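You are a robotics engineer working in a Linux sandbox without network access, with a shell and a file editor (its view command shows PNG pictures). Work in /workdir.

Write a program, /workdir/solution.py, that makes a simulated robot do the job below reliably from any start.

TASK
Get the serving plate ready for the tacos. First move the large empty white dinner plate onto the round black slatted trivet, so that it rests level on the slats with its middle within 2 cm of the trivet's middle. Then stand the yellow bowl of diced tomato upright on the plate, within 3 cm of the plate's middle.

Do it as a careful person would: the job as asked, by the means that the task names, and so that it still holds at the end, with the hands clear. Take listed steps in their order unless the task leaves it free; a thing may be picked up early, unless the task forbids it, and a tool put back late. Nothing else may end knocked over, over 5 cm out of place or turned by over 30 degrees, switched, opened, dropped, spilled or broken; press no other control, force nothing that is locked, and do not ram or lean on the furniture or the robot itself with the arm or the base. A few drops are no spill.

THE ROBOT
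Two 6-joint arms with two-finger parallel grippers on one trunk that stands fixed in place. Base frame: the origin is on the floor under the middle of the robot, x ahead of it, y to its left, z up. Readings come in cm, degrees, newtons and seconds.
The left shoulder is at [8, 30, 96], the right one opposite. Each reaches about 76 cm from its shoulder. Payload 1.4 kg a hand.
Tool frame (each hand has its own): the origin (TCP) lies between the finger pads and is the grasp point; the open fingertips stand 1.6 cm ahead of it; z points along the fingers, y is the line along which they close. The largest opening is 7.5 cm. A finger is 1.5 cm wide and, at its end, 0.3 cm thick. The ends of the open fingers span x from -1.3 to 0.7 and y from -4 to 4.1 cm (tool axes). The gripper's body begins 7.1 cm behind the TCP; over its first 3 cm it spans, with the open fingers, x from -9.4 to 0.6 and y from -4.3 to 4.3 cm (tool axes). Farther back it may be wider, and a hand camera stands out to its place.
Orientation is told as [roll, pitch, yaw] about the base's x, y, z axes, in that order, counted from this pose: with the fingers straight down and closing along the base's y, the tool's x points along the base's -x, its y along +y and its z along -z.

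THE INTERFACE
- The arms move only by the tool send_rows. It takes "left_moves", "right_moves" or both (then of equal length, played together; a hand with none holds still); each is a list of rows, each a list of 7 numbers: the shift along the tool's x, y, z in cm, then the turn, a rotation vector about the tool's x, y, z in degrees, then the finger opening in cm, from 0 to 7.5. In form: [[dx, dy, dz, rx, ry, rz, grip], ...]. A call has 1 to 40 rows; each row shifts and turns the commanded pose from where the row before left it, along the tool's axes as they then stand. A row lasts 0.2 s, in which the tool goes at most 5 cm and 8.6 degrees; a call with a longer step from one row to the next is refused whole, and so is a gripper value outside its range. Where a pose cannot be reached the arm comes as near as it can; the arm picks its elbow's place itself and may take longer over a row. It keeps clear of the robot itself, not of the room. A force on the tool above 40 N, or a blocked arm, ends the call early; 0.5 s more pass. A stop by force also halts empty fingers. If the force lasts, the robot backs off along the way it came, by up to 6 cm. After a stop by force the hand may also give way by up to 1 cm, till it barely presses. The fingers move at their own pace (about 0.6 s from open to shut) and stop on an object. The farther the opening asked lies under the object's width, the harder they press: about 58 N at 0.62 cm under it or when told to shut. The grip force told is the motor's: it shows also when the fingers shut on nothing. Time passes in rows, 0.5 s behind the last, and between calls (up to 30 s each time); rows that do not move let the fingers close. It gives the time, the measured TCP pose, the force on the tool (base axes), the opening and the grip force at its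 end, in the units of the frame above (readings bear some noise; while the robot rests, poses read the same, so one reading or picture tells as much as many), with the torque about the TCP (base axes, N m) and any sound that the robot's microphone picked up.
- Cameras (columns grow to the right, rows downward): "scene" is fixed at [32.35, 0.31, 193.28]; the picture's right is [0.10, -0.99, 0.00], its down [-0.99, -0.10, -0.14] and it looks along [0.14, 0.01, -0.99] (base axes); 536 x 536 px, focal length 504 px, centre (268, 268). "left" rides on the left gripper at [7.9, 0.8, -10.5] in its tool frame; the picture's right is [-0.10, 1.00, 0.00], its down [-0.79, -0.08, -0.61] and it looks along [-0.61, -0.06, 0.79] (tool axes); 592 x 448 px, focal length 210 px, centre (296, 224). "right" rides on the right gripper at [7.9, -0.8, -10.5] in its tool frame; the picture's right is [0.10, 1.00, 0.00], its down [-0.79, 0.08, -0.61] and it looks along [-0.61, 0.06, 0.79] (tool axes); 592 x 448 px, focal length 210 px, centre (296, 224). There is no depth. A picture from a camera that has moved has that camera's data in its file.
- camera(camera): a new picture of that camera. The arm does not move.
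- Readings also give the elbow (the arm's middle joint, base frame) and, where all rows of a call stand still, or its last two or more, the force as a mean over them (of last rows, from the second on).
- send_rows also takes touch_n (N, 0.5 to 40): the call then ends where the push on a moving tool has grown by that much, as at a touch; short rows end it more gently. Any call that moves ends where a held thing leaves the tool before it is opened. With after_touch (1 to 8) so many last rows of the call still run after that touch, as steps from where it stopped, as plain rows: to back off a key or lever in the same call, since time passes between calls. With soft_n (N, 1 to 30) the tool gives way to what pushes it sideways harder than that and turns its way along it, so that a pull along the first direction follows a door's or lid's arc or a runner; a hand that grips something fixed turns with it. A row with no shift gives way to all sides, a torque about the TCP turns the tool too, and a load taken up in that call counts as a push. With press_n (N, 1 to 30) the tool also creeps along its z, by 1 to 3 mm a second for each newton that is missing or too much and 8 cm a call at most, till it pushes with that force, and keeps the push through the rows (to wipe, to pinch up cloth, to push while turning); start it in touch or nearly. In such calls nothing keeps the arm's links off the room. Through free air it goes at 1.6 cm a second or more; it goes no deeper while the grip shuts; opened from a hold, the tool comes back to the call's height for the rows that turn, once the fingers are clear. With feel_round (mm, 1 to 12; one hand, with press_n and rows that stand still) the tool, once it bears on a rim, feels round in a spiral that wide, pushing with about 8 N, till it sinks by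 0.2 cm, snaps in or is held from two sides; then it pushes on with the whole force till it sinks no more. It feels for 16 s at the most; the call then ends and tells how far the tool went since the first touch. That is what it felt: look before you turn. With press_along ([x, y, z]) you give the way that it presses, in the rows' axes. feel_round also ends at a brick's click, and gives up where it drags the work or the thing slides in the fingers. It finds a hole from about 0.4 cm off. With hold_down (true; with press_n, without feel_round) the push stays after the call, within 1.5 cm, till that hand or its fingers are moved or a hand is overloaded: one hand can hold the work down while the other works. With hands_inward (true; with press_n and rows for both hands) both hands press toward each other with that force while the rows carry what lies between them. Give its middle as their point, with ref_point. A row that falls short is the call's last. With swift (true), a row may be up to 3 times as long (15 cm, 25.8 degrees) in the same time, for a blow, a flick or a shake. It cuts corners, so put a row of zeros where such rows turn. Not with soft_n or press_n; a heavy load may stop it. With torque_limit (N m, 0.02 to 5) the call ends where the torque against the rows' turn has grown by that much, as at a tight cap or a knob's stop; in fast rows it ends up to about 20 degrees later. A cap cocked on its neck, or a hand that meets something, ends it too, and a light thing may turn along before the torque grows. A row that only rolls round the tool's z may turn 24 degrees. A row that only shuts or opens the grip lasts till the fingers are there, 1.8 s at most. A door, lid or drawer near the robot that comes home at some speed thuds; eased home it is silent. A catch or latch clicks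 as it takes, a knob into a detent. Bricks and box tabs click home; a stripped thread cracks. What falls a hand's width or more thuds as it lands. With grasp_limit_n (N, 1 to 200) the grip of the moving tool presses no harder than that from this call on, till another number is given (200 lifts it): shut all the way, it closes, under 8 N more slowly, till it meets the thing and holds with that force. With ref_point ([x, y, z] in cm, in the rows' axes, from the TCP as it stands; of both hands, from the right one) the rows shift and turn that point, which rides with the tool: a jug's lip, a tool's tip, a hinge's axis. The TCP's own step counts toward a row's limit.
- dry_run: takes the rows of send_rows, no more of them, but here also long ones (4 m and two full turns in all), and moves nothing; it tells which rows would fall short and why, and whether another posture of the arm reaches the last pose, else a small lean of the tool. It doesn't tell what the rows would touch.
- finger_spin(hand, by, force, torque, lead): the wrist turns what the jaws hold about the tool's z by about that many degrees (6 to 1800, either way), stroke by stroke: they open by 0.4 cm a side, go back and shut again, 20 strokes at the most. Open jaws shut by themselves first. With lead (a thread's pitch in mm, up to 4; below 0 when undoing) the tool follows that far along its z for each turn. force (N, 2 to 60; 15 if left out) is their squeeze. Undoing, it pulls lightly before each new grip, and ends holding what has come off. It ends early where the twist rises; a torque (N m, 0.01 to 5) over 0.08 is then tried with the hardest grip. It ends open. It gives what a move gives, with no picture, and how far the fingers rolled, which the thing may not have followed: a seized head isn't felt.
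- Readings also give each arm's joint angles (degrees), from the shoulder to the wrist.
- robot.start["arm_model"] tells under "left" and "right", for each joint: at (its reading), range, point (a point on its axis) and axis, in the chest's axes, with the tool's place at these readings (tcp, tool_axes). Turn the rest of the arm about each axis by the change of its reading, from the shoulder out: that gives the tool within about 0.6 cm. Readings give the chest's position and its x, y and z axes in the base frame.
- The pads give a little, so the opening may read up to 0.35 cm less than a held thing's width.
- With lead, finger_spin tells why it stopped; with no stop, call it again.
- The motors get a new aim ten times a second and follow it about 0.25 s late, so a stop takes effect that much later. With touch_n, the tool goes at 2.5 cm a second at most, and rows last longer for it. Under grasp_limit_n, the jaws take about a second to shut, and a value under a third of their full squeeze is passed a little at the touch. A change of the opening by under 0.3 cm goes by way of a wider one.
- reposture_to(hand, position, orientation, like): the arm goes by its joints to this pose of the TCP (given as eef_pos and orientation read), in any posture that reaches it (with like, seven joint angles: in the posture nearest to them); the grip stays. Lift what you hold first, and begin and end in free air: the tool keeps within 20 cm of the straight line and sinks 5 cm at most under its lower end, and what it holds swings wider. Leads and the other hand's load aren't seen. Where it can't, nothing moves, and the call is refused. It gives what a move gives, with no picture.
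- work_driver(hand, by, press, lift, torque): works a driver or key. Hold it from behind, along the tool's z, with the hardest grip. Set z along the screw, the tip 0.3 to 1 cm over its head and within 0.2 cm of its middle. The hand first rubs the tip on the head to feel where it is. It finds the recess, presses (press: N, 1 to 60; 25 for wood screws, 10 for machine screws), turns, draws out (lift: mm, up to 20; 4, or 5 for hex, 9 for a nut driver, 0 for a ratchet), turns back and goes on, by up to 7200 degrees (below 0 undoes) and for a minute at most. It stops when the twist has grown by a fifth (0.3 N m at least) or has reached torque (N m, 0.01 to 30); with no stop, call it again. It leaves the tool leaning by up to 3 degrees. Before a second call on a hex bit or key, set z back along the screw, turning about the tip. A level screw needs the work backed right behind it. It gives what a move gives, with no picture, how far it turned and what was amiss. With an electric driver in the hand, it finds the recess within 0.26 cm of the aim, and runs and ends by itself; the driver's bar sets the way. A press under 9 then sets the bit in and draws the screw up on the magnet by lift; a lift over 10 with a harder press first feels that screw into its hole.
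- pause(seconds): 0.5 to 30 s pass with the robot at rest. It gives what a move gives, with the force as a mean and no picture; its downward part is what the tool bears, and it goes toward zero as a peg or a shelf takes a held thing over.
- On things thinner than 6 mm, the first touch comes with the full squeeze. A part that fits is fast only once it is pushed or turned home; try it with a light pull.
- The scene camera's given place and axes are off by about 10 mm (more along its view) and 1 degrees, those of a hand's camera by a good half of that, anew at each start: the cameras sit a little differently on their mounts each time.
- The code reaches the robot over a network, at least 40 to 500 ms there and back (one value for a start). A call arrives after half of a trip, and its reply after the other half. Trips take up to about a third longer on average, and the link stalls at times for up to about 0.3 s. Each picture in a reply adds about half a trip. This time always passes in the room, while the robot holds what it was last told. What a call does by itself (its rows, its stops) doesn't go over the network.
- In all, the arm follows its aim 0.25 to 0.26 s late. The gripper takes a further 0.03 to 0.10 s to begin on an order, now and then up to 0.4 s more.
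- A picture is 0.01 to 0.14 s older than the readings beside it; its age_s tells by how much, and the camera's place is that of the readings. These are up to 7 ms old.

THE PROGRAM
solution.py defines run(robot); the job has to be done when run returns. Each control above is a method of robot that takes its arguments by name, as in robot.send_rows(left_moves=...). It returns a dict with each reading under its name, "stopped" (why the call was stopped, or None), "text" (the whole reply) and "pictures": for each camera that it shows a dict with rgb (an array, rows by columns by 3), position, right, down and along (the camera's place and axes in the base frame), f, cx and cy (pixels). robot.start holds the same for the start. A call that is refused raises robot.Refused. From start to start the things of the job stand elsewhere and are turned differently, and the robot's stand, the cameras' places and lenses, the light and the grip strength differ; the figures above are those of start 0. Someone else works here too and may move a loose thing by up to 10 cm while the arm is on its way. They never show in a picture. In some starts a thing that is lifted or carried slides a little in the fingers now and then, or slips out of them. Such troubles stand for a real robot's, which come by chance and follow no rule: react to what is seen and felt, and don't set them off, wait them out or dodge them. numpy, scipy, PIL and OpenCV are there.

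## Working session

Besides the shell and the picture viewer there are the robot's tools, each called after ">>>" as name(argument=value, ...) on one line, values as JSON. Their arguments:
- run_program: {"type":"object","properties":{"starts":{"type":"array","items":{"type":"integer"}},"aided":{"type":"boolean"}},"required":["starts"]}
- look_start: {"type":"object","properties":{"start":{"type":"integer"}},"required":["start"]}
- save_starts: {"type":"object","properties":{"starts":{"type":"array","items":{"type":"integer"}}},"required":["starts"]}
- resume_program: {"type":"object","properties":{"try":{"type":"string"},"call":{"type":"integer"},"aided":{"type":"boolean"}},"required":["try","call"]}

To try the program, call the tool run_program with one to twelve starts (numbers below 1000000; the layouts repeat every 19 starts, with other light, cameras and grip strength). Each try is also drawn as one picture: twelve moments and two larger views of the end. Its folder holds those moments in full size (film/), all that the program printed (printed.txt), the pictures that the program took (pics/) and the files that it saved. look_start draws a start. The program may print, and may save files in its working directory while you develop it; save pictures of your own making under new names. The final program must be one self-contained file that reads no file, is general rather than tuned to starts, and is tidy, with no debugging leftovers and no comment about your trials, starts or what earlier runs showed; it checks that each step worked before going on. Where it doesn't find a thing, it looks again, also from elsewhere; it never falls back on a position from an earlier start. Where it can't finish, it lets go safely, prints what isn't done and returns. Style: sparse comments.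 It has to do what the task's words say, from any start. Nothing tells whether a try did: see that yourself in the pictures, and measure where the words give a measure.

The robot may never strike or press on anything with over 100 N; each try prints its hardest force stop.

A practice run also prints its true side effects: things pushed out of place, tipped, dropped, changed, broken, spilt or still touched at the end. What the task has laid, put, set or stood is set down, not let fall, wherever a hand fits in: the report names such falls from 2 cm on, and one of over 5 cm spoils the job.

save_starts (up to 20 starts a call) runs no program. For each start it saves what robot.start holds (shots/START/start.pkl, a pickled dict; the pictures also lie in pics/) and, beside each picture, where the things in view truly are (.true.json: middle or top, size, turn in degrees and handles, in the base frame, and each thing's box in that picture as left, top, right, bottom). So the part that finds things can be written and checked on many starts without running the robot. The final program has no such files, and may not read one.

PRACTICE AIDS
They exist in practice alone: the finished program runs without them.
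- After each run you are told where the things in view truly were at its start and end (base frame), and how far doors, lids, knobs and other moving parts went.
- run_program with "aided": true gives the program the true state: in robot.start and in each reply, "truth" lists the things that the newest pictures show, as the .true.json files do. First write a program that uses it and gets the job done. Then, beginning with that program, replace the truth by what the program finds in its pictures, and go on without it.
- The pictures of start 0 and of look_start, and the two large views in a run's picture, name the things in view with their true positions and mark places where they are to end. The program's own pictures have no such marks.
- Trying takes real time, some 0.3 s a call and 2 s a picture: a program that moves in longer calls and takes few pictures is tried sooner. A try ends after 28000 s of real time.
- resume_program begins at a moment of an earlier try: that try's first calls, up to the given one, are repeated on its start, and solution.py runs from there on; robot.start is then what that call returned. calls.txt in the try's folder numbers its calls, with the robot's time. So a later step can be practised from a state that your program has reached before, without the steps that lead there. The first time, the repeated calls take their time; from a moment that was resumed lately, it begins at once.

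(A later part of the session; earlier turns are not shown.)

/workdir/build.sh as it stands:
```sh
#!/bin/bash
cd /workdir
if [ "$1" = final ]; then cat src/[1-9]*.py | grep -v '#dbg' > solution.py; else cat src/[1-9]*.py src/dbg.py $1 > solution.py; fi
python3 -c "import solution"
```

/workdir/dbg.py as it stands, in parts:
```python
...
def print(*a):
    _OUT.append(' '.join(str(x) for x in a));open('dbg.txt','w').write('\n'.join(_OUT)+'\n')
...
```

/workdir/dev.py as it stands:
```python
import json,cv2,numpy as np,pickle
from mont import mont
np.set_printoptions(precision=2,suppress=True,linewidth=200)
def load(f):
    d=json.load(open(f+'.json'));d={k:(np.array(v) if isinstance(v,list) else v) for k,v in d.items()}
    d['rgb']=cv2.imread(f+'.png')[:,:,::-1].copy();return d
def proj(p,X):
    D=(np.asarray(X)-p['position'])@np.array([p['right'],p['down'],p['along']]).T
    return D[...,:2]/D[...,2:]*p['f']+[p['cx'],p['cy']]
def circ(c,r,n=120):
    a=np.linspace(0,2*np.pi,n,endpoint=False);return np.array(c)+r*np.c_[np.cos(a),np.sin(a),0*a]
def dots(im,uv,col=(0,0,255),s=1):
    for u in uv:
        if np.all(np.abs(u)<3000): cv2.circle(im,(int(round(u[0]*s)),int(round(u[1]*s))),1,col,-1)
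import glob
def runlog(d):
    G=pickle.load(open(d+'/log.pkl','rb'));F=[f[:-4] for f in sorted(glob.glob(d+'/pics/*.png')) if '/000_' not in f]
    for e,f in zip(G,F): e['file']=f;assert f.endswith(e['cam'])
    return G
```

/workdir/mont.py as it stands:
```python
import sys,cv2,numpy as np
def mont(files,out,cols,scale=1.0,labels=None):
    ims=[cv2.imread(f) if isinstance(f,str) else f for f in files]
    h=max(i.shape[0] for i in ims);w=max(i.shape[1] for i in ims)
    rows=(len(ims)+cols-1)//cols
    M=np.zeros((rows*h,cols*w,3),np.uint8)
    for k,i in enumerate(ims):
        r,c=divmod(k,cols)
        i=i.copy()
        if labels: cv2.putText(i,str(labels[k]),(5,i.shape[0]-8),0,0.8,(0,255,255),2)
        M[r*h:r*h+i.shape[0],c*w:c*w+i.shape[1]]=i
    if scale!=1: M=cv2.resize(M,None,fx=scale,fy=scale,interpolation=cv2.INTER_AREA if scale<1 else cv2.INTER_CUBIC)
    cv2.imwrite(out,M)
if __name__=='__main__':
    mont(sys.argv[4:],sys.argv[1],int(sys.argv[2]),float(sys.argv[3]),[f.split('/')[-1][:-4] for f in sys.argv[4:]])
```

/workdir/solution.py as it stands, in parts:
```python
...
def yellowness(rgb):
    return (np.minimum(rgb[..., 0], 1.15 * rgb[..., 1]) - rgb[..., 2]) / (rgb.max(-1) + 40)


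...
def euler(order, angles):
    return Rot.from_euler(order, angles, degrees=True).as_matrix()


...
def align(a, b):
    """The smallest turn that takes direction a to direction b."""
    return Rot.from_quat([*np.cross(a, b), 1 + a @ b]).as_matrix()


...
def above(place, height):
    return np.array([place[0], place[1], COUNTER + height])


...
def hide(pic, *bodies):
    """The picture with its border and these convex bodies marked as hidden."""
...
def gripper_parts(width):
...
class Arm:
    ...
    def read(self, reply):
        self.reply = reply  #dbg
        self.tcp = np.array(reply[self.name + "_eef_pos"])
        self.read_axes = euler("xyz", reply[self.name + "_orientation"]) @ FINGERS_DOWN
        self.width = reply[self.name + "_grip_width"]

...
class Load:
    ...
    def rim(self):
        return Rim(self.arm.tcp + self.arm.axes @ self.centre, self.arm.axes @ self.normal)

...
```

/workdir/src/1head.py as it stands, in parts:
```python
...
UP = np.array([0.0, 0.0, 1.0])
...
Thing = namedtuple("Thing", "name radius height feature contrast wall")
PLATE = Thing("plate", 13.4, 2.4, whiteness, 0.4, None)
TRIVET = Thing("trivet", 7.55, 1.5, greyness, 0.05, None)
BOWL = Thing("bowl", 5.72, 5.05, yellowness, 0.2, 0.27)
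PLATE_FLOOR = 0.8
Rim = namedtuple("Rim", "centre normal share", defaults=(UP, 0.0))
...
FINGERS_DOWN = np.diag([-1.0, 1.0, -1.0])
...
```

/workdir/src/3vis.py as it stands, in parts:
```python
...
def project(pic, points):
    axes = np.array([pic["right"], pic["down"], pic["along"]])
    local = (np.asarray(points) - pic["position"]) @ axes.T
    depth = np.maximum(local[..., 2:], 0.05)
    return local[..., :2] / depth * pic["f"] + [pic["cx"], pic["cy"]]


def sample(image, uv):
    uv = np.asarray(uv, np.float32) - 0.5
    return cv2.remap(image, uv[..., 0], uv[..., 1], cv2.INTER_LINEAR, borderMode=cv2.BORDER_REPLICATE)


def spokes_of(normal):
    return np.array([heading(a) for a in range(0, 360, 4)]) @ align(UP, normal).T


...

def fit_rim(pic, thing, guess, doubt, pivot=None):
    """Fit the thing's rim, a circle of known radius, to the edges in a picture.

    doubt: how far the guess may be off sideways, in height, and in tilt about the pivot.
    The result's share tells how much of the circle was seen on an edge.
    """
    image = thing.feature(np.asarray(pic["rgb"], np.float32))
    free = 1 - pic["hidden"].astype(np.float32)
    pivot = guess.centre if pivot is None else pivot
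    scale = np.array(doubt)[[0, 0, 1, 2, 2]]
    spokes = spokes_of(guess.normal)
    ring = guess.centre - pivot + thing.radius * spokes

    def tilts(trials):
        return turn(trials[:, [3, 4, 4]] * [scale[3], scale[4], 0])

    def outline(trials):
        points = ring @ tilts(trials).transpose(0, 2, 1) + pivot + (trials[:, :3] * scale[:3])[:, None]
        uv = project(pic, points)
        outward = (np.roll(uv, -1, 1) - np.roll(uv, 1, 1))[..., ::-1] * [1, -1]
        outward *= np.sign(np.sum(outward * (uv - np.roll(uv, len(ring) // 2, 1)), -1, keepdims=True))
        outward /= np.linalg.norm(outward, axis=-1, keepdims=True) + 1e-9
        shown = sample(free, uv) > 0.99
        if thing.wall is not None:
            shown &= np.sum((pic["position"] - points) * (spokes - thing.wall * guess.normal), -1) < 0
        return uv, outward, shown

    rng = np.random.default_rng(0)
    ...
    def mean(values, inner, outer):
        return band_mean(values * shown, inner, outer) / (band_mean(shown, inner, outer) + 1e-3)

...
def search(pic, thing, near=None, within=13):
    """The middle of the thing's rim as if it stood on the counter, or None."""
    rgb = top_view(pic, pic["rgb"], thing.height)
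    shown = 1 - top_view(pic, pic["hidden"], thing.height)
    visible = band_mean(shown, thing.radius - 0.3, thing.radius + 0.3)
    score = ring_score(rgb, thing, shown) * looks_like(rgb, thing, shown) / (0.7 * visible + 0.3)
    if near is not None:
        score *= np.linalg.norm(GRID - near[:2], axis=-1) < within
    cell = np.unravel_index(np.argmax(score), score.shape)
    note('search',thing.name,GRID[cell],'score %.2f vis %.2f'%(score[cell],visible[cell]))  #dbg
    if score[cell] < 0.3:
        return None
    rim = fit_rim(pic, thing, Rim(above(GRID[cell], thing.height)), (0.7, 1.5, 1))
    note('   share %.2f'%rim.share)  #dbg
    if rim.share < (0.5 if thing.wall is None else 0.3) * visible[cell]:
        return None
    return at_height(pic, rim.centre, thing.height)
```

```bash
cd /workdir && for s in 0 4 6 8; do echo == $s; grep -v 'search\|   share' runs/012_start$s/dbg.txt | cut -c1-250 | head -24; done
```

```text
== 0
 11.4 p1 survey (('T', [49.3, 6.3, 90.8], 0), array([ 1.78, -0.23, -0.05])) (('P', [52.1, -25.7, 91.2], 0), array([ 1.4 , -0.05,  0.  ])) (('B', [64.2, 26.3, 92.6], 0), array([ 2.09, -0.8 , -0.07]))
 15.3 p2 view0 [ 37.1  -20.85 101.23] lag [ 0.13  0.04 -0.23] p 30.6 F [-0.9, -3.4, 0.5] w 3.5 share 0.86 skew [ 1.77 -0.68  1.07] err [ 0.39  0.15 -0.5 ] ('P', [52.1, -25.7, 91.2], 0)
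 15.3 p2 Stance(cost=0.0, azimuth=-16.543005612614415, pitch=8.5)
 17.6 p3 view1 [ 37.2  -21.    97.12] lag [-0.05  0.01 -0.12] p 26.2 F [0.2, 0.1, 4.1] w 3.5 share 0.78 skew [ 1.77 -0.69  1.08] err [ 0.45  0.22 -0.55] ('P', [52.1, -25.7, 91.2], 0)
 19.9 p4 view2 [ 37.6  -20.87  92.97] lag [-0.1  -0.14 -0.12] p 24.2 F [-1.4, -1.5, 1.9] w 3.5 share 0.72 skew [ 1.71 -0.67  1.04] err [ 0.56  0.13 -0.63] ('P', [52.1, -25.7, 91.2], 0)
 22.8 p5 view3 [ 42.29 -22.78  92.05] lag [0.4  0.17 0.22] p 22.4 F [-3.3, -1.3, 1.3] w 3.5 share 0.64 skew [ 1.84 -0.62  0.93] err [ 0.71  0.02 -0.7 ] ('P', [52.1, -25.7, 91.2], 0)
 26.1 p5 shut [ 42.83 -22.61  92.5 ] lag [-0.18 -0.05 -0.7 ] p 17.6 F [-1.3, 0.3, 1.6] w 0.33
 36.2 p6 inspect [25.76  1.5  93.3 ] lag [0.06 0.61 4.64] p 11.1 F [1.0, -3.5, -7.5] w 0.31 share 0.51 moved [ 0.04 -0.31  0.12] n [2.32 0.5 ] miss [-0.73 -0.09  1.92] err [ 0.93 -0.58  0.47] ('P', [35.6, -1.1, 91.7], 3)
 36.2 p6 Stance(cost=0.0, azimuth=-1.4292303618512676, pitch=8.5)
 40.7 p7 inspect [ 40.83 -12.19  93.19] lag [0.25 0.1  5.31] p 10.8 F [1.4, 3.8, -7.2] w 0.32 share 0.47 moved [ 0.1  -0.33 -0.03] n [ 2.11 -0.39] miss [-0.23  0.23  2.01] err [ 1.24 -0.54 -0.61] ('P', [50.9, -12.5, 92.7], 2)
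 40.7 p8 scene plate 0.96 offset [-0.35 -0.38 -0.7 ] [ 1.59 -0.16  0.09] trivet [ 1.8  -0.25 -0.05] ('T', [50.1, 8.1, 90.8], 0)
 40.7 p8 Stance(cost=0.0, azimuth=7.73952023934423, pitch=8.5)
 43.9 p9 inspect [41.34 -4.95 94.06] lag [0.22 0.77 5.06] p 9.0 F [-2.4, -1.7, -3.2] w 0.32 share 0.47 moved [-0.14  0.38 -0.03] n [ 0.58 -1.54] miss [-0.1   0.17  0.85] err [ 1.01  0.17 -0.54] ('P', [51.5, -3.9, 93.8], 1)
 43.9 p10 scene plate 0.94 offset [-0.59  0.41 -0.7 ] [ 1.6  -0.24  0.15] trivet [ 1.79 -0.25 -0.05] ('T', [50.1, 8.1, 90.8], 0)
 43.9 p10 Stance(cost=0.0, azimuth=18.178287316521924, pitch=8.5)
 47.4 p11 inspect [40.79  4.54 94.53] lag [0.25 0.75 5.65] p 8.5 F [-1.5, -4.0, -5.9] w 0.32 share 0.47 moved [-0.03  0.21 -0.06] n [ 0.42 -1.89] miss [-0.2   0.26  0.34] err [ 1.03  0.43 -0.54] ('P', [50.5, 7.5, 94.3], 1)
 47.4 p12 scene plate 0.94 offset [-0.73  0.73 -0.7 ] [ 1.76 -0.4   0.16] trivet  ('T', [50.1, 8.1, 90.8], 0)
 47.4 p12 Stance(cost=0.0, azimuth=18.49745328869426, pitch=8.5)
 49.6 p13 inspect [40.77  4.58 94.47] lag [0.18 0.76 5.83] p 8.6 F [-0.6, -1.6, -3.8] w 0.32 share 0.48 moved [0.06 0.08 0.02] n [ 0.54 -1.8 ] miss [-0.37  0.44  0.4 ] err [ 1.07  0.47 -0.5 ] ('P', [50.5, 7.6, 94.2], 1)
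 49.6 p14 scene plate 0.97 offset [-0.68  0.8  -0.7 ] [ 1.75 -0.34  0.2 ] trivet  ('T', [50.1, 8.1, 90.8], 0)
 54.2 p14 landed [40.93  4.85 93.57] lag [-0.51  0.09 -0.24] p 15.9 F [-1.2, 0.0, -0.8] w 0.32
 54.2 p15 ('P', [50.6, 7.9, 93.1], 2)
 60.0 p16 after [35.84  2.9  96.91] lag [-0.54  0.33  1.42] p 26.0 F [0.9, -0.1, -2.6] w 3.52 share 0.76 [-0.12 -0.63  2.6 ] [ 0.39 -0.77] ('P', [50.6, 7.9, 92.8], 0) ('T', [50.1, 8.1, 90.8], 0)
 65.0 p17 survey (('T', [50.1, 8.1, 90.8], 0), array([ 1.8 , -0.25, -0.05])) (('P', [50.6, 7.9, 92.8], 0), array([ 1.76, -0.28, -0.1 ])) (('B', [64.2, 26.3, 92.6], 0), array([ 2.11, -0.76, -0.07]))
== 4
  7.9 p1 survey (('T', [43.2, -1.5, 90.8], 0), array([-0.66,  1.71, -0.05])) (('P', [47.0, -34.1, 91.2], 0), array([-0.46,  2.24,  0.  ])) (('B', [50.8, 26.3, 92.6], 0), array([-0.82,  1.24, -0.07]))
 11.7 p2 view0 [ 31.1  -24.75 101.04] lag [-0.02 -0.03 -0.04] p 30.6 F [1.2, 0.3, 2.3] w 3.51 share 0.77 skew [ 2.01 -0.25  0.38] err [ 0.33 -0.66 -0.68] ('P', [47.0, -34.1, 91.2], 0)
 11.7 p2 Stance(cost=0.0, azimuth=-28.55423631391917, pitch=8.5)
 13.4 p3 view1 [ 33.36 -26.85  97.09] lag [-0.09 -0.26 -0.27] p 26.3 F [-1.6, 1.5, 2.2] w 3.51 share 0.73 skew [ 1.99 -0.29  0.47] err [ 0.38 -0.66 -0.67] ('P', [47.0, -34.1, 91.2], 0)
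 15.2 p4 view2 [ 33.52 -27.04  92.9 ] lag [ 0.07 -0.22 -0.17] p 24.4 F [-1.9, -2.1, 0.8] w 3.51 share 0.70 skew [ 1.85 -0.23  0.35] err [ 0.46 -0.49 -0.73] ('P', [47.0, -34.1, 91.2], 0)
 17.8 p5 view3 [ 38.17 -29.67  92.2 ] lag [ 0.16  0.05 -0.03] p 21.7 F [-2.4, 1.0, 1.2] w 3.51 share 0.63 skew [ 2.03 -0.09  0.01] err [ 0.61 -0.42 -0.82] ('P', [47.0, -34.1, 91.2], 0)
 20.3 p5 shut [ 38.43 -29.41  92.07] lag [-0.13 -0.04 -0.39] p 18.3 F [-0.4, 0.0, 1.9] w 0.39
 28.2 p6 inspect [26.23 -8.84 92.61] lag [-3.36  6.58  5.26] p 13.2 F [-0.3, -1.0, -2.4] w 0.39 share 0.49 moved [-0.5   0.25  1.08] n [0.32 1.4 ] miss [-3.37  6.36  1.95] err [ 0.23 -0.58  0.73] ('P', [35.2, -13.4, 91.3], 1)
 28.2 p6 Stance(cost=0.0, azimuth=-9.715553070852701, pitch=8.5)
 32.3 p7 inspect [ 39.04 -26.1   91.38] lag [-3.07  6.54  6.06] p 13.9 F [-1.8, 2.7, 4.7] w 0.36 share 0.49 moved [-0.14  0.38  0.  ] n [-0.15 -3.54] miss [-3.14  6.98  3.33] err [ 0.19 -0.04 -0.95] ('P', [48.9, -28.4, 91.6], 3)
 32.3 p8 scene plate 0.96 offset [ 0.77 -2.04 -0.82] [-0.58  2.01 -0.13] trivet [-0.71  1.63 -0.05] ('T', [43.8, 1.7, 90.8], 0)
 32.3 p8 Stance(cost=0.0, azimuth=5.44533939204069, pitch=8.5)
 35.1 p9 inspect [ 38.36 -18.54  91.77] lag [-2.83  7.89  6.17] p 12.6 F [-1.6, -2.9, -0.8] w 0.31 share 0.41 moved [-0.1  -2.45 -0.68] n [ 1.76 -3.85] miss [-3.28 11.13  3.39] err [ 0.27  0.58 -1.11] ('P', [48.3, -21.5, 91.7], 3)
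 35.1 p10 scene plate 0.94 offset [ 0.85 -1.32 -0.82] [-0.58  1.9  -0.29] trivet [-0.72  1.64 -0.05] ('T', [43.8, 1.7, 90.8], 0)
 35.1 p10 Stance(cost=0.0, azimuth=18.149167033706107, pitch=8.5)
 38.2 p11 inspect [37.48 -6.98 92.45] lag [-3.5   8.25  6.04] p 10.7 F [1.2, -3.8, -2.9] w 0.31 share 0.39 moved [ 0.1  -0.95 -0.48] n [ 3.23 -5.71] miss [-3.99  9.78  2.99] err [ 0.46  0.79 -1.02] ('P', [47.6, -8.8, 92.0], 5)
 38.2 p12 scene plate 0.96 offset [ 0.99 -0.92 -0.82] [-0.53  1.6  -0.21] trivet [-0.69  1.52 -0.05] ('T', [42.8, 5.9, 90.8], 0)
 38.2 p12 Stance(cost=0.0, azimuth=18.39584499574938, pitch=8.5)
 39.9 p13 inspect [37.26 -5.35 92.46] lag [-3.42  7.94  5.97] p 9.3 F [-1.4, -4.3, 0.1] w 0.31 share 0.36 moved [ 0.16 -0.15 -0.08] n [ 2.45 -6.95] miss [-3.84  8.58  2.86] err [ 0.62  0.54 -0.99] ('P', [47.4, -7.0, 92.1], 6)
 39.9 p14 scene plate 0.96 offset [ 1.2  -1.01 -0.82] [-0.58  1.55 -0.18] trivet [-0.68  1.53 -0.05] ('T', [42.7, 6.3, 90.8], 0)
 43.3 p14 landed [37.66 -4.55 92.49] lag [-4.39  7.08  0.7 ] p 12.5 F [-3.2, -3.8, 5.4] w 0.31
 43.3 p15 ('P', [47.8, -6.5, 92.1], 6)
 48.0 p16 after [31.86 -5.79 94.12] lag [-3.71  6.61  4.07] p 26.7 F [0.9, 3.7, -3.3] w 3.51 share 0.47 [-0.45 -2.61  2.83] [ 2.72 -0.06] ('P', [46.5, -6.4, 92.1], 7) ('T', [42.7, 6.3, 90.8], 0)
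 53.4 p17 survey (('T', [42.7, 6.3, 90.8], 0), array([-0.68,  1.57, -0.05])) (('P', [46.5, -6.4, 92.1], 7), array([-0.68,  1.66, -0.9 ])) (('B', [50.8, 26.3, 92.6], 0), array([-0.82,  1.25, -0.07]))
== 6
  9.7 p1 survey (('T', [50.5, -11.3, 90.8], 0), array([ 0.15,  0.71, -0.05])) (('P', [47.0, -41.4, 91.2], 0), array([-0.29,  0.6 ,  0.  ])) (('B', [55.0, 29.2, 92.6], 0), array([ 1.07,  1.04, -0.07]))
 13.3 p2 view0 [ 33.13 -30.46 101.23] lag [-0.02 -0.14 -0.23] p 32.4 F [-0.2, -1.9, 1.1] w 3.5 share 0.74 skew [-0.17 -1.13  1.79] err [0.4  0.93 0.14] ('P', [47.0, -41.4, 91.2], 0)
 13.3 p2 Stance(cost=0.0, azimuth=-36.19706137830411, pitch=8.5)
 14.8 p3 view1 [ 34.52 -30.79  97.85] lag [-0.03 -0.23 -0.21] p 26.1 F [-0.5, 1.7, 3.2] w 3.5 share 0.66 skew [-0.13 -1.23  2.  ] err [0.26 0.6  0.27] ('P', [47.0, -41.4, 91.2], 0)
 16.9 p4 view2 [ 34.53 -31.33  93.76] lag [ 0.06 -0.2  -0.09] p 24.3 F [-0.4, 3.2, -0.4] w 3.5 share 0.62 skew [-0.06 -1.25  2.03] err [0.16 0.53 0.32] ('P', [47.0, -41.4, 91.2], 0)
 19.6 p5 view3 [ 38.53 -34.64  93.38] lag [ 0.24 -0.09 -0.16] p 22.7 F [-1.1, 1.5, 3.9] w 3.5 share 0.54 skew [-0.86 -1.18  1.81] err [0.22 0.39 0.63] ('P', [47.0, -41.4, 91.2], 0)
 21.8 p5 shut [ 38.73 -34.72  93.44] lag [-0.07 -0.03 -0.31] p 18.6 F [1.5, 0.2, 0.6] w 0.37
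 28.9 p6 inspect [ 28.35 -15.04  93.17] lag [-3.89  9.05  6.21] p 14.8 F [1.1, -4.8, -3.7] w 0.36 share 0.43 moved [ 0.06 -0.03  0.31] n [ 5.17 -1.72] miss [-4.1   9.24  3.9 ] err [-0.2   0.18 -0.18] ('P', [37.4, -22.0, 91.7], 3)
 28.9 p6 Stance(cost=0.0, azimuth=-21.509901849525882, pitch=8.5)
 32.7 p6 STOP clock: 32.7
left_eef_pos: [25.95, 34.93, 103.99]
left_orientation: [29.5, -0.3, -79.7]
left_ft_force: [1.4, 0.8, -0.3]
left_wrist_torque: [0.03, -0.01, -0.01]
left_grip_width: 3.5
left_finger_force: 0.0
left_joint angles: [3.5, -39.2, 0.0, 123.3, 67.0, 96.5, -77.7]
left_elbow: [-8.6, 30.9, 116.51]
right_eef_pos: [38.15, -27.34, 92.43]
right_orientation: [-79.6, -0.1, 66.3]
right_ft_force: [-3.7, -0.5, 3.3]
right_wrist_torque: [-0.08, 0.09, 0.07]
right_grip_width: 0.34
right_finger_force: 53.9
== 8
 10.8 p1 survey (('T', [54.3, 4.1, 90.8], 0), array([ 0.58, -0.73, -0.05])) (('P', [55.0, -23.0, 91.2], 0), array([ 0.65, -0.58,  0.  ])) (('B', [66.0, 30.2, 92.6], 0), array([ 0.49, -0.87, -0.07]))
 14.4 p2 view0 [ 39.2  -19.17 101.31] lag [ 0.   -0.11 -0.31] p 32.7 F [2.6, 2.2, 3.2] w 3.5 share 0.72 skew [-0.48  2.21 -3.49] err [-0.63 -0.43  0.31] ('P', [55.0, -23.0, 91.2], 0)
 14.4 p2 Stance(cost=0.0, azimuth=-14.265016615650591, pitch=8.5)
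 15.9 p3 view1 [ 39.   -19.3   98.03] lag [-0.14 -0.19 -0.22] p 26.2 F [2.5, 1.0, 2.6] w 3.5 share 0.68 skew [-0.34  2.26 -3.62] err [-0.72 -0.45  0.31] ('P', [55.0, -23.0, 91.2], 0)
 17.8 p4 view2 [ 39.16 -19.36  93.94] lag [-0.1  -0.22 -0.23] p 24.1 F [-1.3, -3.3, 1.2] w 3.5 share 0.66 skew [-0.25  2.35 -3.81] err [-0.72 -0.44  0.25] ('P', [55.0, -23.0, 91.2], 0)
 20.4 p5 view3 [ 43.82 -20.9   93.15] lag [ 0.38  0.03 -0.  ] p 22.3 F [-3.0, 0.1, -0.1] w 3.5 share 0.58 skew [-0.41  2.35 -3.81] err [-0.62 -0.52  0.29] ('P', [55.0, -23.0, 91.2], 0)
 22.8 p5 shut [ 44.31 -20.71  93.67] lag [-0.2  -0.2  -0.88] p 17.5 F [-0.6, 0.8, 1.3] w 0.33
 32.5 p6 inspect [26.78  3.16 94.78] lag [0.29 0.29 4.55] p 11.7 F [-2.6, 6.7, -8.1] w 0.33 share 0.44 moved [ 0.03 -0.02 -0.03] n [4.34 3.16] miss [-0.44 -0.97  1.69] err [-0.89 -0.39  0.59] ('P', [38.6, 1.4, 92.8], 6)
 32.5 p6 Stance(cost=0.0, azimuth=-5.31577471955428, pitch=8.5)
 33.9 p7 inspect [28.07  2.48 95.24] lag [ 15.46 -16.88   4.51] p 11.0 F [-4.4, 8.3, -8.5] w 0.33 share 0.46 moved [ 0.12 -0.15  0.01] n [3.6  4.21] miss [ 15.06 -16.31   1.1 ] err [-0.45 -0.58  0.38] ('P', [39.7, 1.5, 93.6], 8)
 33.9 p8 scene plate 0.96 offset [-1.23 -0.01  0.29] [ 0.78 -0.77 -0.01] trivet [ 0.55 -0.72 -0.05] ('T', [54.7, 8.7, 90.8], 0)
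 33.9 p8 Stance(cost=0.0, azimuth=7.1569975341109355, pitch=8.5)
 37.1 p9 inspect [29.21 11.95 96.33] lag [ 14.38 -16.03   4.2 ] p 4.9 F [-0.9, -0.7, -3.7] w 0.33 share 0.44 moved [0.06 0.2  0.03] n [-3.54  4.82] miss [ 13.71 -15.63  -1.23] err [-0.82 -0.5   0.31] ('P', [41.3, 13.3, 96.0], 8)
 37.1 p10 scene plate 0.96 offset [-1.38  0.35  0.29] [ 0.56 -0.85  0.12] trivet [ 0.49 -0.74 -0.05] ('T', [54.7, 8.7, 90.8], 0)
 37.1 p10 Stance(cost=0.0, azimuth=16.672428571207718, pitch=8.5)
 39.8 p11 inspect [29.59 21.2  94.19] lag [ 13.86 -15.93   7.29] p 6.7 F [-1.0, -10.8, -4.5] w 0.33 share 0.42 moved [-0.05 -0.13 -0.08] n [-2.93  6.99] miss [ 13.22 -15.22   1.34] err [-0.86 -0.66  0.92] ('P', [41.4, 24.5, 92.8], 10)
 39.8 p12 scene plate 0.96 offset [-1.44  0.54  0.29] [ 0.58 -1.2   0.64] trivet [ 0.56 -0.72 -0.05] ('T', [54.7, 8.7, 90.8], 0)
 39.8 p12 Stance(cost=0.0, azimuth=16.851886423412907, pitch=8.5)
 41.2 p13 inspect [29.68 21.35 94.14] lag [ 13.75 -15.8    7.4 ] p 6.7 F [-1.0, -12.8, -2.9] w 0.33 share 0.44 moved [-0.05  0.09  0.01] n [-2.95  6.88] miss [ 13.12 -15.31   1.39] err [-0.83 -0.58  0.98] ('P', [41.4, 24.7, 92.7], 10)
 41.2 p14 scene plate 0.96 offset [-1.39  0.54  0.29] [ 0.56 -1.12  0.59] trivet [ 0.55 -0.74 -0.05] ('T', [54.7, 8.7, 90.8], 0)
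 45.2 p14 landed [29.12 21.54 93.61] lag [ 13.94 -16.32   0.62] p 18.2 F [1.0, -0.2, 2.0] w 0.37
 45.2 p15 ('P', [40.8, 24.1, 91.6], 2)
 48.5 p16 after [27.15 19.88 91.28] lag [ 10.74 -16.23   7.95] p 26.2 F [2.3, 0.7, -1.0] w 3.48 share 0.31 [-2.94  7.64  1.36] [ 1.95 -6.78] ('P', [40.6, 24.0, 91.3], 6) ('T', [54.7, 8.7, 90.8], 0)
 50.3 p17 survey (('T', [54.7, 8.7, 90.8], 0), array([ 0.59, -0.75, -0.05])) (('P', [40.6, 24.0, 91.3], 6), array([ 0.62, -0.97, -0.1 ])) (('B', [66.0, 30.2, 92.6], 0), array([ 0.49, -0.88, -0.07]))
```

```bash
cd /workdir && python3 -c "
import pickle
for s,i in ((4,5),(8,6),(0,15)):
    G=pickle.load(open(f'runs/012_start{s}/log.pkl','rb'));r=G[i]['read'];print([k for k in r]);print([l for l in r['text'].split('\n') if not l.startswith(('left_','right_','chest'))])
"; grep -A12 'right_finger_force' runs/012_start6/dbg.txt | cut -c1-300;  for s in 0 16; do echo == $s; grep -v 'search\|   share' runs/012_start$s/dbg.txt | cut -c1-250 | tail -n +25; done
```

```text
['stopped', 'text', 'clock', 'left_eef_pos', 'left_orientation', 'left_ft_force', 'left_wrist_torque', 'left_grip_width', 'left_finger_force', 'left_joint angles', 'left_elbow', 'right_eef_pos', 'right_orientation', 'right_ft_force', 'right_wrist_torque', 'right_grip_width', 'right_finger_force', 'right_joint angles', 'right_elbow', 'right hand out of reach, approached as far as the arm can', "right joints allow a turn about the tool's z of", 'chest position', 'chest axes']
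['clock: 28.2', 'right hand out of reach, approached as far as the arm can: row 2 (row 2: joint 4 at its end (1 is at the shoulder); short by 0.9 cm and 1.0 degrees)', "right joints allow a turn about the tool's z of: [20.0, -40.0]"]
['stopped', 'text', 'clock', 'left_eef_pos', 'left_orientation', 'left_ft_force', 'left_wrist_torque', 'left_grip_width', 'left_finger_force', 'left_joint angles', 'left_elbow', 'right_eef_pos', 'right_orientation', 'right_ft_force', 'right_wrist_torque', 'right_grip_width', 'right_finger_force', 'right_joint angles', 'right_elbow', 'right hand out of reach, approached as far as the arm can', "right joints allow a turn about the tool's z of", 'chest position', 'chest axes']
['clock: 33.9', 'right hand out of reach, approached as far as the arm can: row 2 (row 2: joint 5 at its end (1 is at the shoulder); short by 0.6 cm and 2.0 degrees)', "right joints allow a turn about the tool's z of: [160.0, -110.0]"]
['stopped', 'text', 'clock', 'left_eef_pos', 'left_orientation', 'left_ft_force', 'left_wrist_torque', 'left_grip_width', 'left_finger_force', 'left_joint angles', 'left_elbow', 'right_eef_pos', 'right_orientation', 'right_ft_force', 'right_wrist_torque', 'right_grip_width', 'right_finger_force', 'right_joint angles', 'right_elbow', "right joints allow a turn about the tool's z of", 'chest position', 'chest axes']
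['clock: 60.0', "right joints allow a turn about the tool's z of: [180.0, -50.0]"]
right_finger_force: 53.9
right_joint angles: [35.0, 12.8, 0.0, 161.7, -65.0, 147.2, -73.3]
right_elbow: [12.4, -25.5, 121.7]
right joints allow a turn about the tool's z of: [150.0, -40.0]
chest position: [0.01, 0.0, 96.0]
chest axes: [[1.0, 0.0, 0.0], [0.0, 1.0, 0.0], [0.0, 0.0, 1.0]]
stops so far: 1, the hardest at 40 N
stopped in row 15 (right hand): the force on the tool passed its limit at 40 N (the readings are from after the stop); the commanded pose is now the measured one
 32.7 p6 Traceback (most recent call last):
  File "solution.py", line 700, in run
    Job(robot).test()
    ~~~~~~~~~~~~~~~^^
  File "solution.py", line 658, in test
== 0
 69.7 p18 view0 [ 56.8   26.51 105.24] lag [ 0.54 -0.3  -0.19] p 56.5 F [-7.2, 2.1, -4.0] w 3.2 share 0.50 skew [-2.32 -9.81 -5.57] err [-0.34 -1.82 -0.97] ('B', [64.2, 26.3, 92.6], 0)
 69.7 p18 Stance(cost=0.6599999999999999, azimuth=-20.46144029689756, pitch=66)
 72.1 p19 view1 [56.89 27.04 99.96] lag [ 0.13 -0.01  0.19] p 65.6 F [0.2, 0.8, -0.2] w 3.2 share 0.42 skew [ -3.02 -11.43  -6.3 ] err [-0.52 -0.63 -1.59] ('B', [64.2, 26.3, 92.6], 0)
 74.2 p19   settle [ 0.12  0.4  -0.51]
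 75.1 p20 view2 [57.5  28.01 97.27] lag [ 0.09  0.28 -0.74] p 64.9 F [-0.3, -0.7, 2.3] w 3.2 share 0.33 skew [ -3.21 -11.05  -6.16] err [-0.1   0.24 -1.68] ('B', [64.2, 26.3, 92.6], 0)
 77.7 p20   settle [-0.08  0.18 -0.92]
 78.9 p20   settle [-0.42  0.17 -0.71]
 80.1 p21 view3 [59.83 28.37 93.48] lag [-1.18  0.33 -1.79] p 62.2 F [3.6, -1.2, 3.9] w 3.21 share 0.31 skew [ -3.55 -10.88  -6.13] err [ 0.15  1.03 -1.74] ('B', [64.2, 26.3, 92.6], 0)
 83.8 p21 shut [59.4  29.1  93.71] lag [-0.11  0.12 -0.77] p 64.7 F [-3.8, 0.4, -0.4] w 0.75
 88.0 p22 inspect [53.85 20.75 94.17] lag [ 0.48 -1.4   1.83] p 65.6 F [0.8, 2.9, -3.0] w 0.75 share 0.22 moved [-1.53 -0.48  0.08] n [-9.77 -1.06] miss [ 0.45 -1.1   0.02] err [-0.75  1.72 -0.33] ('B', [58.1, 16.8, 93.1], 4)
 90.3 p23 inspect [54.49 19.95 98.17] lag [ 1.1  -0.14  1.33] p 68.0 F [-5.3, 1.8, -4.4] w 0.74 share 0.18 moved [-0.13  0.02 -0.05] n [-6.65  0.99] miss [ 0.23 -0.08 -0.18] err [-0.55  2.38 -0.4 ] ('B', [58.4, 15.3, 97.0], 4)
 90.3 p23 Traceback (most recent call last):
  File "solution.py", line 700, in run
    Job(robot).test()
    ~~~~~~~~~~~~~~~^^
  File "solution.py", line 679, in test
    load.inspect()
    ~~~~~~~~~~~~^^
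  File "solution.py", line 553, in inspect
    raise Setback(f"the {self.thing.name} does not sit firmly in the fingers")
<run_path>.Setback: the bowl does not sit firmly in the fingers

== 16
 60.3 p18 view0 [ 37.07  29.78 105.01] lag [ 0.09 -0.14  0.04] p 76.7 F [-4.6, 3.0, -4.7] w 3.2 share 0.68 skew [5.37 2.56 0.87] err [-0.31  0.06  1.01] ('B', [44.9, 29.5, 92.6], 0)
 60.3 p18 Stance(cost=0.0, azimuth=-0.6216532852039796, pitch=72)
 62.0 p19 view1 [ 37.34  29.47 102.14] lag [-0.05  0.17 -0.  ] p 72.0 F [3.0, -1.6, 2.9] w 3.2 share 0.71 skew [5.13 2.29 0.78] err [-0.27  0.19  1.11] ('B', [44.9, 29.5, 92.6], 0)
 63.8 p20 view2 [ 38.07  29.7  100.08] lag [-0.04  0.06 -0.44] p 71.1 F [-0.3, -1.2, 2.6] w 3.2 share 0.68 skew [4.95 2.28 0.78] err [-0.16  0.09  0.75] ('B', [44.9, 29.5, 92.6], 0)
 66.3 p21 view3 [39.32 29.64 95.8 ] lag [ 0.02  0.01 -0.37] p 71.1 F [0.3, -0.7, 1.8] w 3.2 share 0.57 skew [4.63 2.44 0.85] err [-0.01 -0.05  0.6 ] ('B', [44.9, 29.5, 92.6], 0)
 68.7 p21 shut [39.41 29.54 95.48] lag [ 0.08 -0.03 -0.21] p 71.5 F [-2.7, 0.7, -0.4] w 0.5
 73.3 p22 inspect [34.06 18.56 97.07] lag [ 0.69 -0.3   1.03] p 71.8 F [2.0, 0.5, -2.7] w 0.5 share 0.51 moved [-0.28 -0.32 -0.09] n [-4.2  -3.41] miss [-0.16 -0.21  0.25] err [-0.62 -0.9   0.52] ('B', [39.8, 19.1, 94.4], 5)
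 75.3 p23 inspect [ 34.19  18.65 101.17] lag [ 0.74 -0.06  0.89] p 75.4 F [-4.8, 2.5, -6.5] w 0.5 share 0.51 moved [ 0.01 -0.02 -0.03] n [-0.5   0.04] miss [0.01 0.03 0.13] err [-0.27 -0.53  0.47] ('B', [39.6, 18.8, 98.2], 0)
 75.3 p23 Stance(cost=0.0, azimuth=-34.01986071645764, pitch=72)
 79.3 p24 inspect [ 37.11   9.64 101.32] lag [ 0.57 -0.54  1.01] p 75.5 F [1.7, -0.1, -1.7] w 0.5 share 0.51 moved [ 0.02 -0.18 -0.05] n [ 0.29 -0.47] miss [-0.15 -0.08  0.03] err [-0.16 -0.96  0.77] ('B', [41.4, 7.3, 98.0], 2)
 79.3 p24 plate share 0.60 [-3.57 -7.19  0.05] [-7.53 -2.96] [-1.2  -1.49  1.22] [-0.19 -0.97  0.39]
 81.8 p25 inspect [33.16  2.71 99.26] lag [ 0.89 -0.71  1.31] p 75.8 F [-2.0, 5.7, -4.6] w 0.5 share 0.46 moved [ 0.13 -0.15 -0.08] n [1.95 1.02] miss [0.3  0.01 0.44] err [-0.63 -1.41  0.4 ] ('B', [38.0, 0.6, 96.2], 7)
 81.8 p25 plate share 0.42 [-3.6  -7.3  -0.61] [0.59 0.21] [-1.23 -1.6   0.56] [-0.63 -1.41  0.43]
 85.0 p25 landed [33.07  2.54 97.12] lag [ 0.17 -0.05 -0.05] p 75.7 F [-2.7, 3.8, -1.2] w 0.5
 85.0 p26 ('B', [38.1, 0.5, 94.2], 8)
 92.5 p28 survey (('T', [40.9, 6.7, 90.8], 8), array([ 1.35, -0.01, -0.05])) (('P', [38.7, 0.6, 92.2], 8), array([ 1.26, -0.01,  0.5 ])) (('B', [38.1, 0.5, 94.1], 8), array([ 1.29, -0.3 ,  0.73]))
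```

```bash
cd /workdir && cat >> dev.py <<'EOF'
def pic_of(e,S):
    p=load(e['file'])
    if 'pose' in e:
        p.update(e['pose']);return S.hide(p,*[e['tcp']+q@e['axes'].T for q in S.gripper_parts(e['width'])])
    return S.hide(p)
EOF
cat > u2.py <<'EOF'
from dev import *
import solution as S
o=[]
for s,ids in ((0,(17,19,22)),(16,(17,19,23))):
    G=runlog(f'runs/012_start{s}')
    for i in ids:
        p=pic_of(G[i],S);o.append(p['rgb'][:,:,::-1].copy())
    for i in ids:
        p=pic_of(G[i],S);f=S.yellowness(p['rgb'].astype('f'));im=cv2.cvtColor(np.clip(f*350+30,0,255).astype('u1'),8);im[...,0]+=p['hidden']*40;o.append(im)
mont(o,'a.png',3,.8)
EOF
python3 u2.py
```

```text
(no output)
```

View /workdir/a.png

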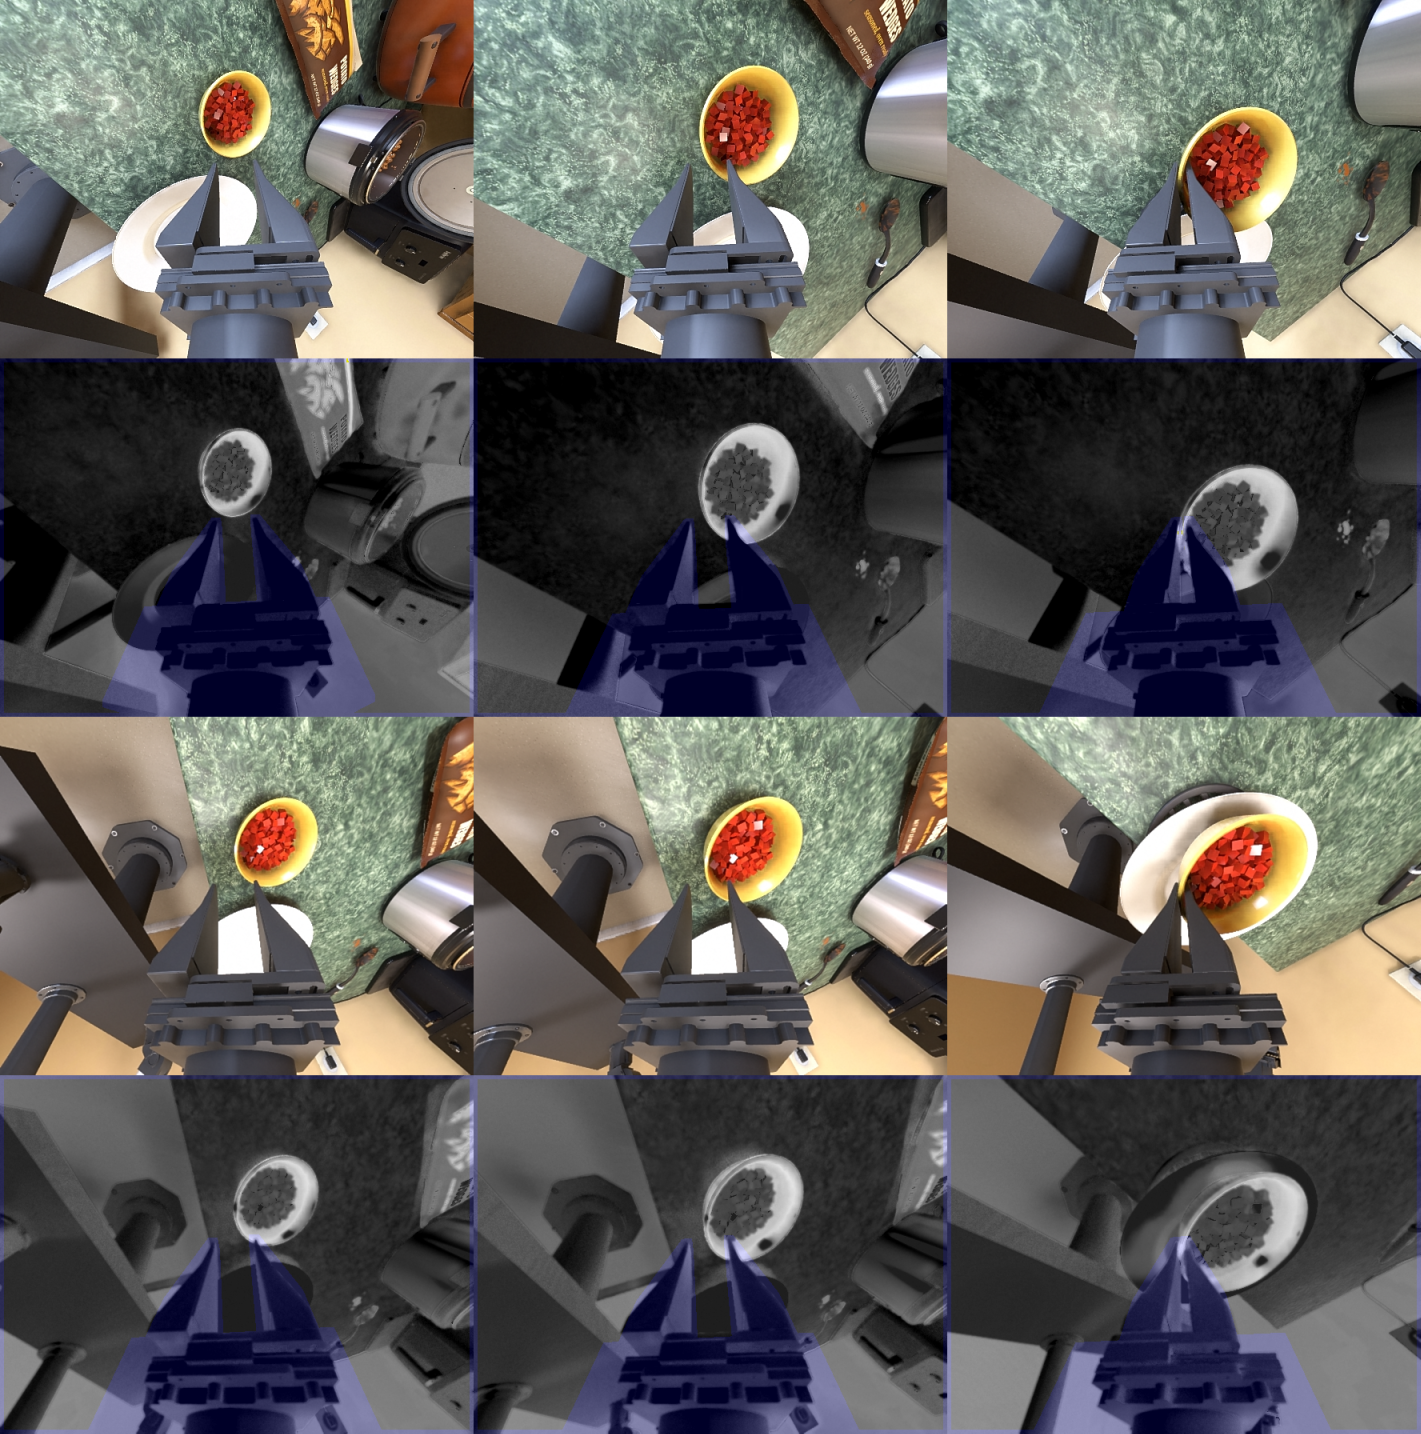

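```bash
cd /workdir && python3 - <<'EOF'
s=open('src/3vis.py').read()
s=s.replace('''        shown = sample(free, uv) > 0.99
        if thing.wall is not None:
            shown &= np.sum((pic["position"] - points) * (spokes - thing.wall * guess.normal), -1) < 0
        return uv, outward, shown
''','''        return uv, outward, sample(free, uv) > 0.99
''')
s=s.replace('''    spokes = spokes_of(guess.normal)
    ring = guess.centre - pivot + thing.radius * spokes
''','''    ring = silhouette(thing, guess, pic["position"]) - pivot
''')
s=s.replace('''def fit_rim(''','''def silhouette(thing, rim, eye):
    """The points that make the thing's outline: its rim, and its curved wall where that shows."""
    spokes = spokes_of(rim.normal)
    points = rim.centre + thing.radius * spokes
    lean, curve = np.radians(thing.wall[0]), thing.wall[1]
    sight = np.arctan2(np.sum((eye - points) * spokes, 1), (eye - points) @ rim.normal)
    sight = np.clip(sight, lean, 1)[:, None]
    return points + curve * ((np.cos(sight) - np.cos(lean)) * spokes - (np.sin(sight) - np.sin(lean)) * rim.normal)


def fit_rim(''')
s=s.replace("(0.5 if thing.wall is None else 0.3)","0.5")
open('src/3vis.py','w').write(s)
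s=open('src/1head.py').read()
s=s.replace("0.4, None","0.4, (0, 0)").replace("0.05, None","0.05, (0, 0)").replace("0.2, 0.27","0.2, (14, 7.5)")
open('src/1head.py','w').write(s)
EOF
./build.sh; cat > u3.py <<'EOF'
from dev import *
import solution as S
from solution import *
import sys
D=[]
for s in (0,2,4,16):
    G=runlog(f'runs/012_start{s}')
    E=[e for e in G if e['cam']=='left'][:4]
    for e in E:
        p=pic_of(e,S);RA=euler('xyz',e['read']['left_orientation'])@FINGERS_DOWN
        D.append((s,p,e,RA))
F={'yel':yellowness,'rb':lambda c:(c[...,0]-c[...,2])/(c.max(-1)+40),'lin':lambda c:(2*c[...,0]-c[...,1]-c[...,2])/350,'lrb':lambda c:(c[...,0]-c[...,2])/300,'mix':lambda c:(1.5*c[...,0]-.5*c[...,1]-c[...,2])/(c.max(-1)+120)}
for n,f in F.items():
  for wall in [(14,7.5),(5,7)] :
    T=BOWL._replace(feature=f,wall=wall);o=[]
    for s,p,e,RA in D:
        c=above(e['truth']['tomato bowl']['centre'],5.05)
        r=fit_rim(p,T,Rim(c),(3,1.5,10),e['tcp']);r=fit_rim(p,T,r,(1,1,5),e['tcp'])
        Q=RA@e['axes'].T;n_=Q@r.normal;cc=e['tcp']+align(n_,UP)@Q@(r.centre-e['tcp'])
        o.append([r.share,*np.degrees(n_[:2]),*(cc-c)])
    o=np.array(o).reshape(4,4,-1);print(n,wall,'share',o[...,0].mean(0),'sd',o.std(1).mean(0)[1:],'mean',o.mean((0,1))[1:]);print(o.mean(1)[:,1:].ravel())
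EOF
python3 u3.py
```

```text
yel (14, 7.5) share [0.8  0.71 0.66 0.58] sd [1.33 0.77 0.19 0.52 0.25] mean [-1.24 -1.32 -0.2   0.26  0.01]
[  3.7  -12.64  -0.08  -0.36  -0.72  -1.03   3.49  -0.15   0.4    0.19  -2.25   1.01  -0.33   0.9   -0.28  -5.4    2.88  -0.24   0.12   0.87]
yel (5, 7) share [0.81 0.8  0.75 0.64] sd [0.7  0.52 0.12 0.47 0.32] mean [-1.09 -1.97 -0.07  0.17  0.08]
[  3.69 -14.63   0.22  -0.62  -0.63  -1.25   3.57  -0.14   0.4    0.18  -1.72   0.64  -0.19   0.82  -0.16  -5.1    2.52  -0.16   0.07   0.93]
rb (14, 7.5) share [0.8  0.73 0.68 0.58] sd [2.35 3.54 0.37 0.62 0.51] mean [ 0.98 -2.23  0.22  0.07  0.4 ]
[ 6.4  -8.22  0.2   0.45 -0.11 -0.1   2.35  0.06  0.19  0.36 -0.58 -0.23  0.11  0.56  0.04 -1.8  -2.81  0.49 -0.92  1.33]
rb (5, 7) share [0.82 0.75 0.72 0.63] sd [1.62 1.56 0.35 0.55 0.46] mean [ 0.21 -1.79  0.37  0.03  0.07]
[  4.59 -12.3    0.75  -0.62  -1.02  -1.36   3.43  -0.12   0.45   0.14  -1.71   0.63  -0.18   0.81  -0.15  -0.67   1.1    1.05  -0.53   1.33]
lin (14, 7.5) share [0.78 0.69 0.73 0.63] sd [1.18 0.88 0.21 0.49 0.26] mean [ 1.24 -3.52  0.3  -0.13  0.3 ]
[  5.89 -14.5    0.43  -0.54  -0.42  -0.09   1.91   0.05   0.12   0.16   0.51  -0.94   0.22   0.47   0.12  -1.34  -0.55   0.49  -0.59   1.33]
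lin (5, 7) share [0.76 0.76 0.71 0.59] sd [1.84 3.92 0.89 1.13 0.73] mean [ 2.44 -3.83  1.16 -0.62  0.06]
[  8.02 -15.77   0.89  -0.82   0.06   0.92   2.14   0.54  -0.21   0.06  -1.18  -0.    -0.05   0.65  -0.19   1.99  -1.67   3.28  -2.1    0.3 ]
lrb (14, 7.5) share [0.86 0.74 0.78 0.61] sd [1.33 2.06 0.14 0.34 0.23] mean [-0.3  -0.45  0.06  0.27  0.05]
[ 3.65 -5.35  0.09  0.46 -0.73 -0.08  1.98  0.07  0.11  0.17 -0.66 -0.27 -0.    0.61 -0.11 -4.09  1.82  0.07 -0.12  0.86]
lrb (5, 7) share [0.86 0.79 0.73 0.71] sd [0.63 1.81 0.1  0.25 0.28] mean [-0.86 -0.47  0.09  0.21 -0.03]
[ 2.72 -6.03  0.24  0.15 -0.84 -0.44  1.95  0.09  0.08  0.13 -1.1   0.13 -0.03  0.66 -0.2  -4.62  2.08  0.04 -0.07  0.79]
mix (14, 7.5) share [0.72 0.71 0.66 0.58] sd [2.04 3.67 0.41 1.08 0.47] mean [ 2.18 -4.81  0.48 -0.44  0.43]
[  7.63 -12.49   0.48  -0.28  -0.28   1.09   1.1    0.23  -0.03   0.52   1.09  -1.43   0.43   0.29   0.28  -1.08  -6.43   0.76  -1.73   1.19]
mix (5, 7) share [0.77 0.76 0.7  0.62] sd [2.87 1.86 0.55 0.68 0.7 ] mean [ 1.29 -3.94  0.49 -0.24  0.46]
[  7.55 -17.57   0.88  -0.92   0.35  -0.98   2.94  -0.04   0.34   0.14  -0.28  -1.11   0.31   0.26   0.01  -1.13  -0.     0.81  -0.63   1.34]
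```

```bash
cd /workdir && python3 - <<'EOF'
s=open('u3.py').read()
s=s.replace("for n,f in F.items():","for n,f in [('lrb',F['lrb'])]:").replace("[(14,7.5),(5,7)]","[(0,4),(0,6),(5,5),(5,9),(10,9),(-5,5),(0,8)]").replace("wall=wall)","wall=wall,contrast=.3)")
s=s.replace("    o=np.array(o)","""        im=p['rgb'][:,:,::-1];uv=project(p,silhouette(T,r,p['position']));m=(uv.mean(0)-85).astype(int);im=cv2.resize(im[m[1]:m[1]+170,m[0]:m[0]+170],None,fx=2.3,fy=2.3,interpolation=2);dots(im,uv-m,(255,0,0),2.3);V.append(im)
    if wall==(0,6): mont(V[:8]+V[12:],'a.png',4)
    o=np.array(o)""").replace("o=[]","o=[];V=[]")
open('u3.py','w').write(s)
EOF
python3 u3.py
```

```text
lrb (0, 4) share [0.85 0.73 0.69 0.59] sd [0.96 1.78 0.12 0.24 0.28] mean [-0.03 -1.48  0.1   0.22  0.12]
[  6.28 -10.42   0.3    0.2   -0.19  -0.04   1.82   0.12   0.06   0.18  -1.66   0.49  -0.07   0.7   -0.31  -4.67   2.17   0.04  -0.07   0.78]
lrb (0, 6) share [0.84 0.73 0.69 0.7 ] sd [0.92 2.19 0.16 0.23 0.29] mean [ 0.55 -1.07  0.28  0.08  0.22]
[ 4.58 -6.48  0.42  0.05 -0.46  0.81  1.25  0.28 -0.06  0.35  0.06 -0.59  0.17  0.52 -0.   -3.27  1.54  0.23 -0.18  1.  ]
lrb (5, 5) share [0.87 0.72 0.68 0.59] sd [0.96 1.7  0.1  0.27 0.26] mean [-0.39 -1.28  0.04  0.24  0.04]
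[ 5.21 -9.66  0.24  0.21 -0.42  0.    1.77  0.1   0.06  0.2  -1.48  0.43 -0.13  0.72 -0.29 -5.29  2.35 -0.05 -0.02  0.69]
lrb (5, 9) share [0.85 0.83 0.81 0.72] sd [0.33 0.27 0.07 0.13 0.23] mean [-0.24  0.9   0.15  0.29  0.14]
[ 2.54  0.67  0.15  0.71 -0.61  0.26  1.61  0.18  0.02  0.24 -0.02 -0.55  0.12  0.54  0.   -3.74  1.85  0.14 -0.11  0.93]
lrb (10, 9) share [0.86 0.73 0.79 0.66] sd [0.75 1.65 0.09 0.27 0.23] mean [-0.92  0.48  0.01  0.3   0.01]
[ 3.43 -2.73  0.19  0.37 -0.52 -0.24  1.94  0.07  0.1   0.16 -1.46  0.25 -0.12  0.7  -0.26 -5.42  2.47 -0.09  0.01  0.67]
lrb (-5, 5) share [0.81 0.72 0.69 0.58] sd [0.93 3.06 0.42 0.29 0.44] mean [ 2.   -2.34  0.6  -0.08  0.31]
[  7.38 -12.28   0.63  -0.1    0.03   2.09   2.22   1.03  -0.45   0.05   0.99  -1.12   0.32   0.4    0.14  -2.45   1.81   0.44  -0.17   1.01]
lrb (0, 8) share [0.84 0.72 0.71 0.7 ] sd [0.93 2.61 0.22 0.38 0.28] mean [ 1.31 -0.92  0.46 -0.01  0.32]
[ 3.54 -5.37  0.35 -0.04 -0.45  2.11  1.1   0.55 -0.14  0.45  1.8  -1.31  0.47  0.32  0.25 -2.2   1.91  0.49 -0.17  1.02]
```

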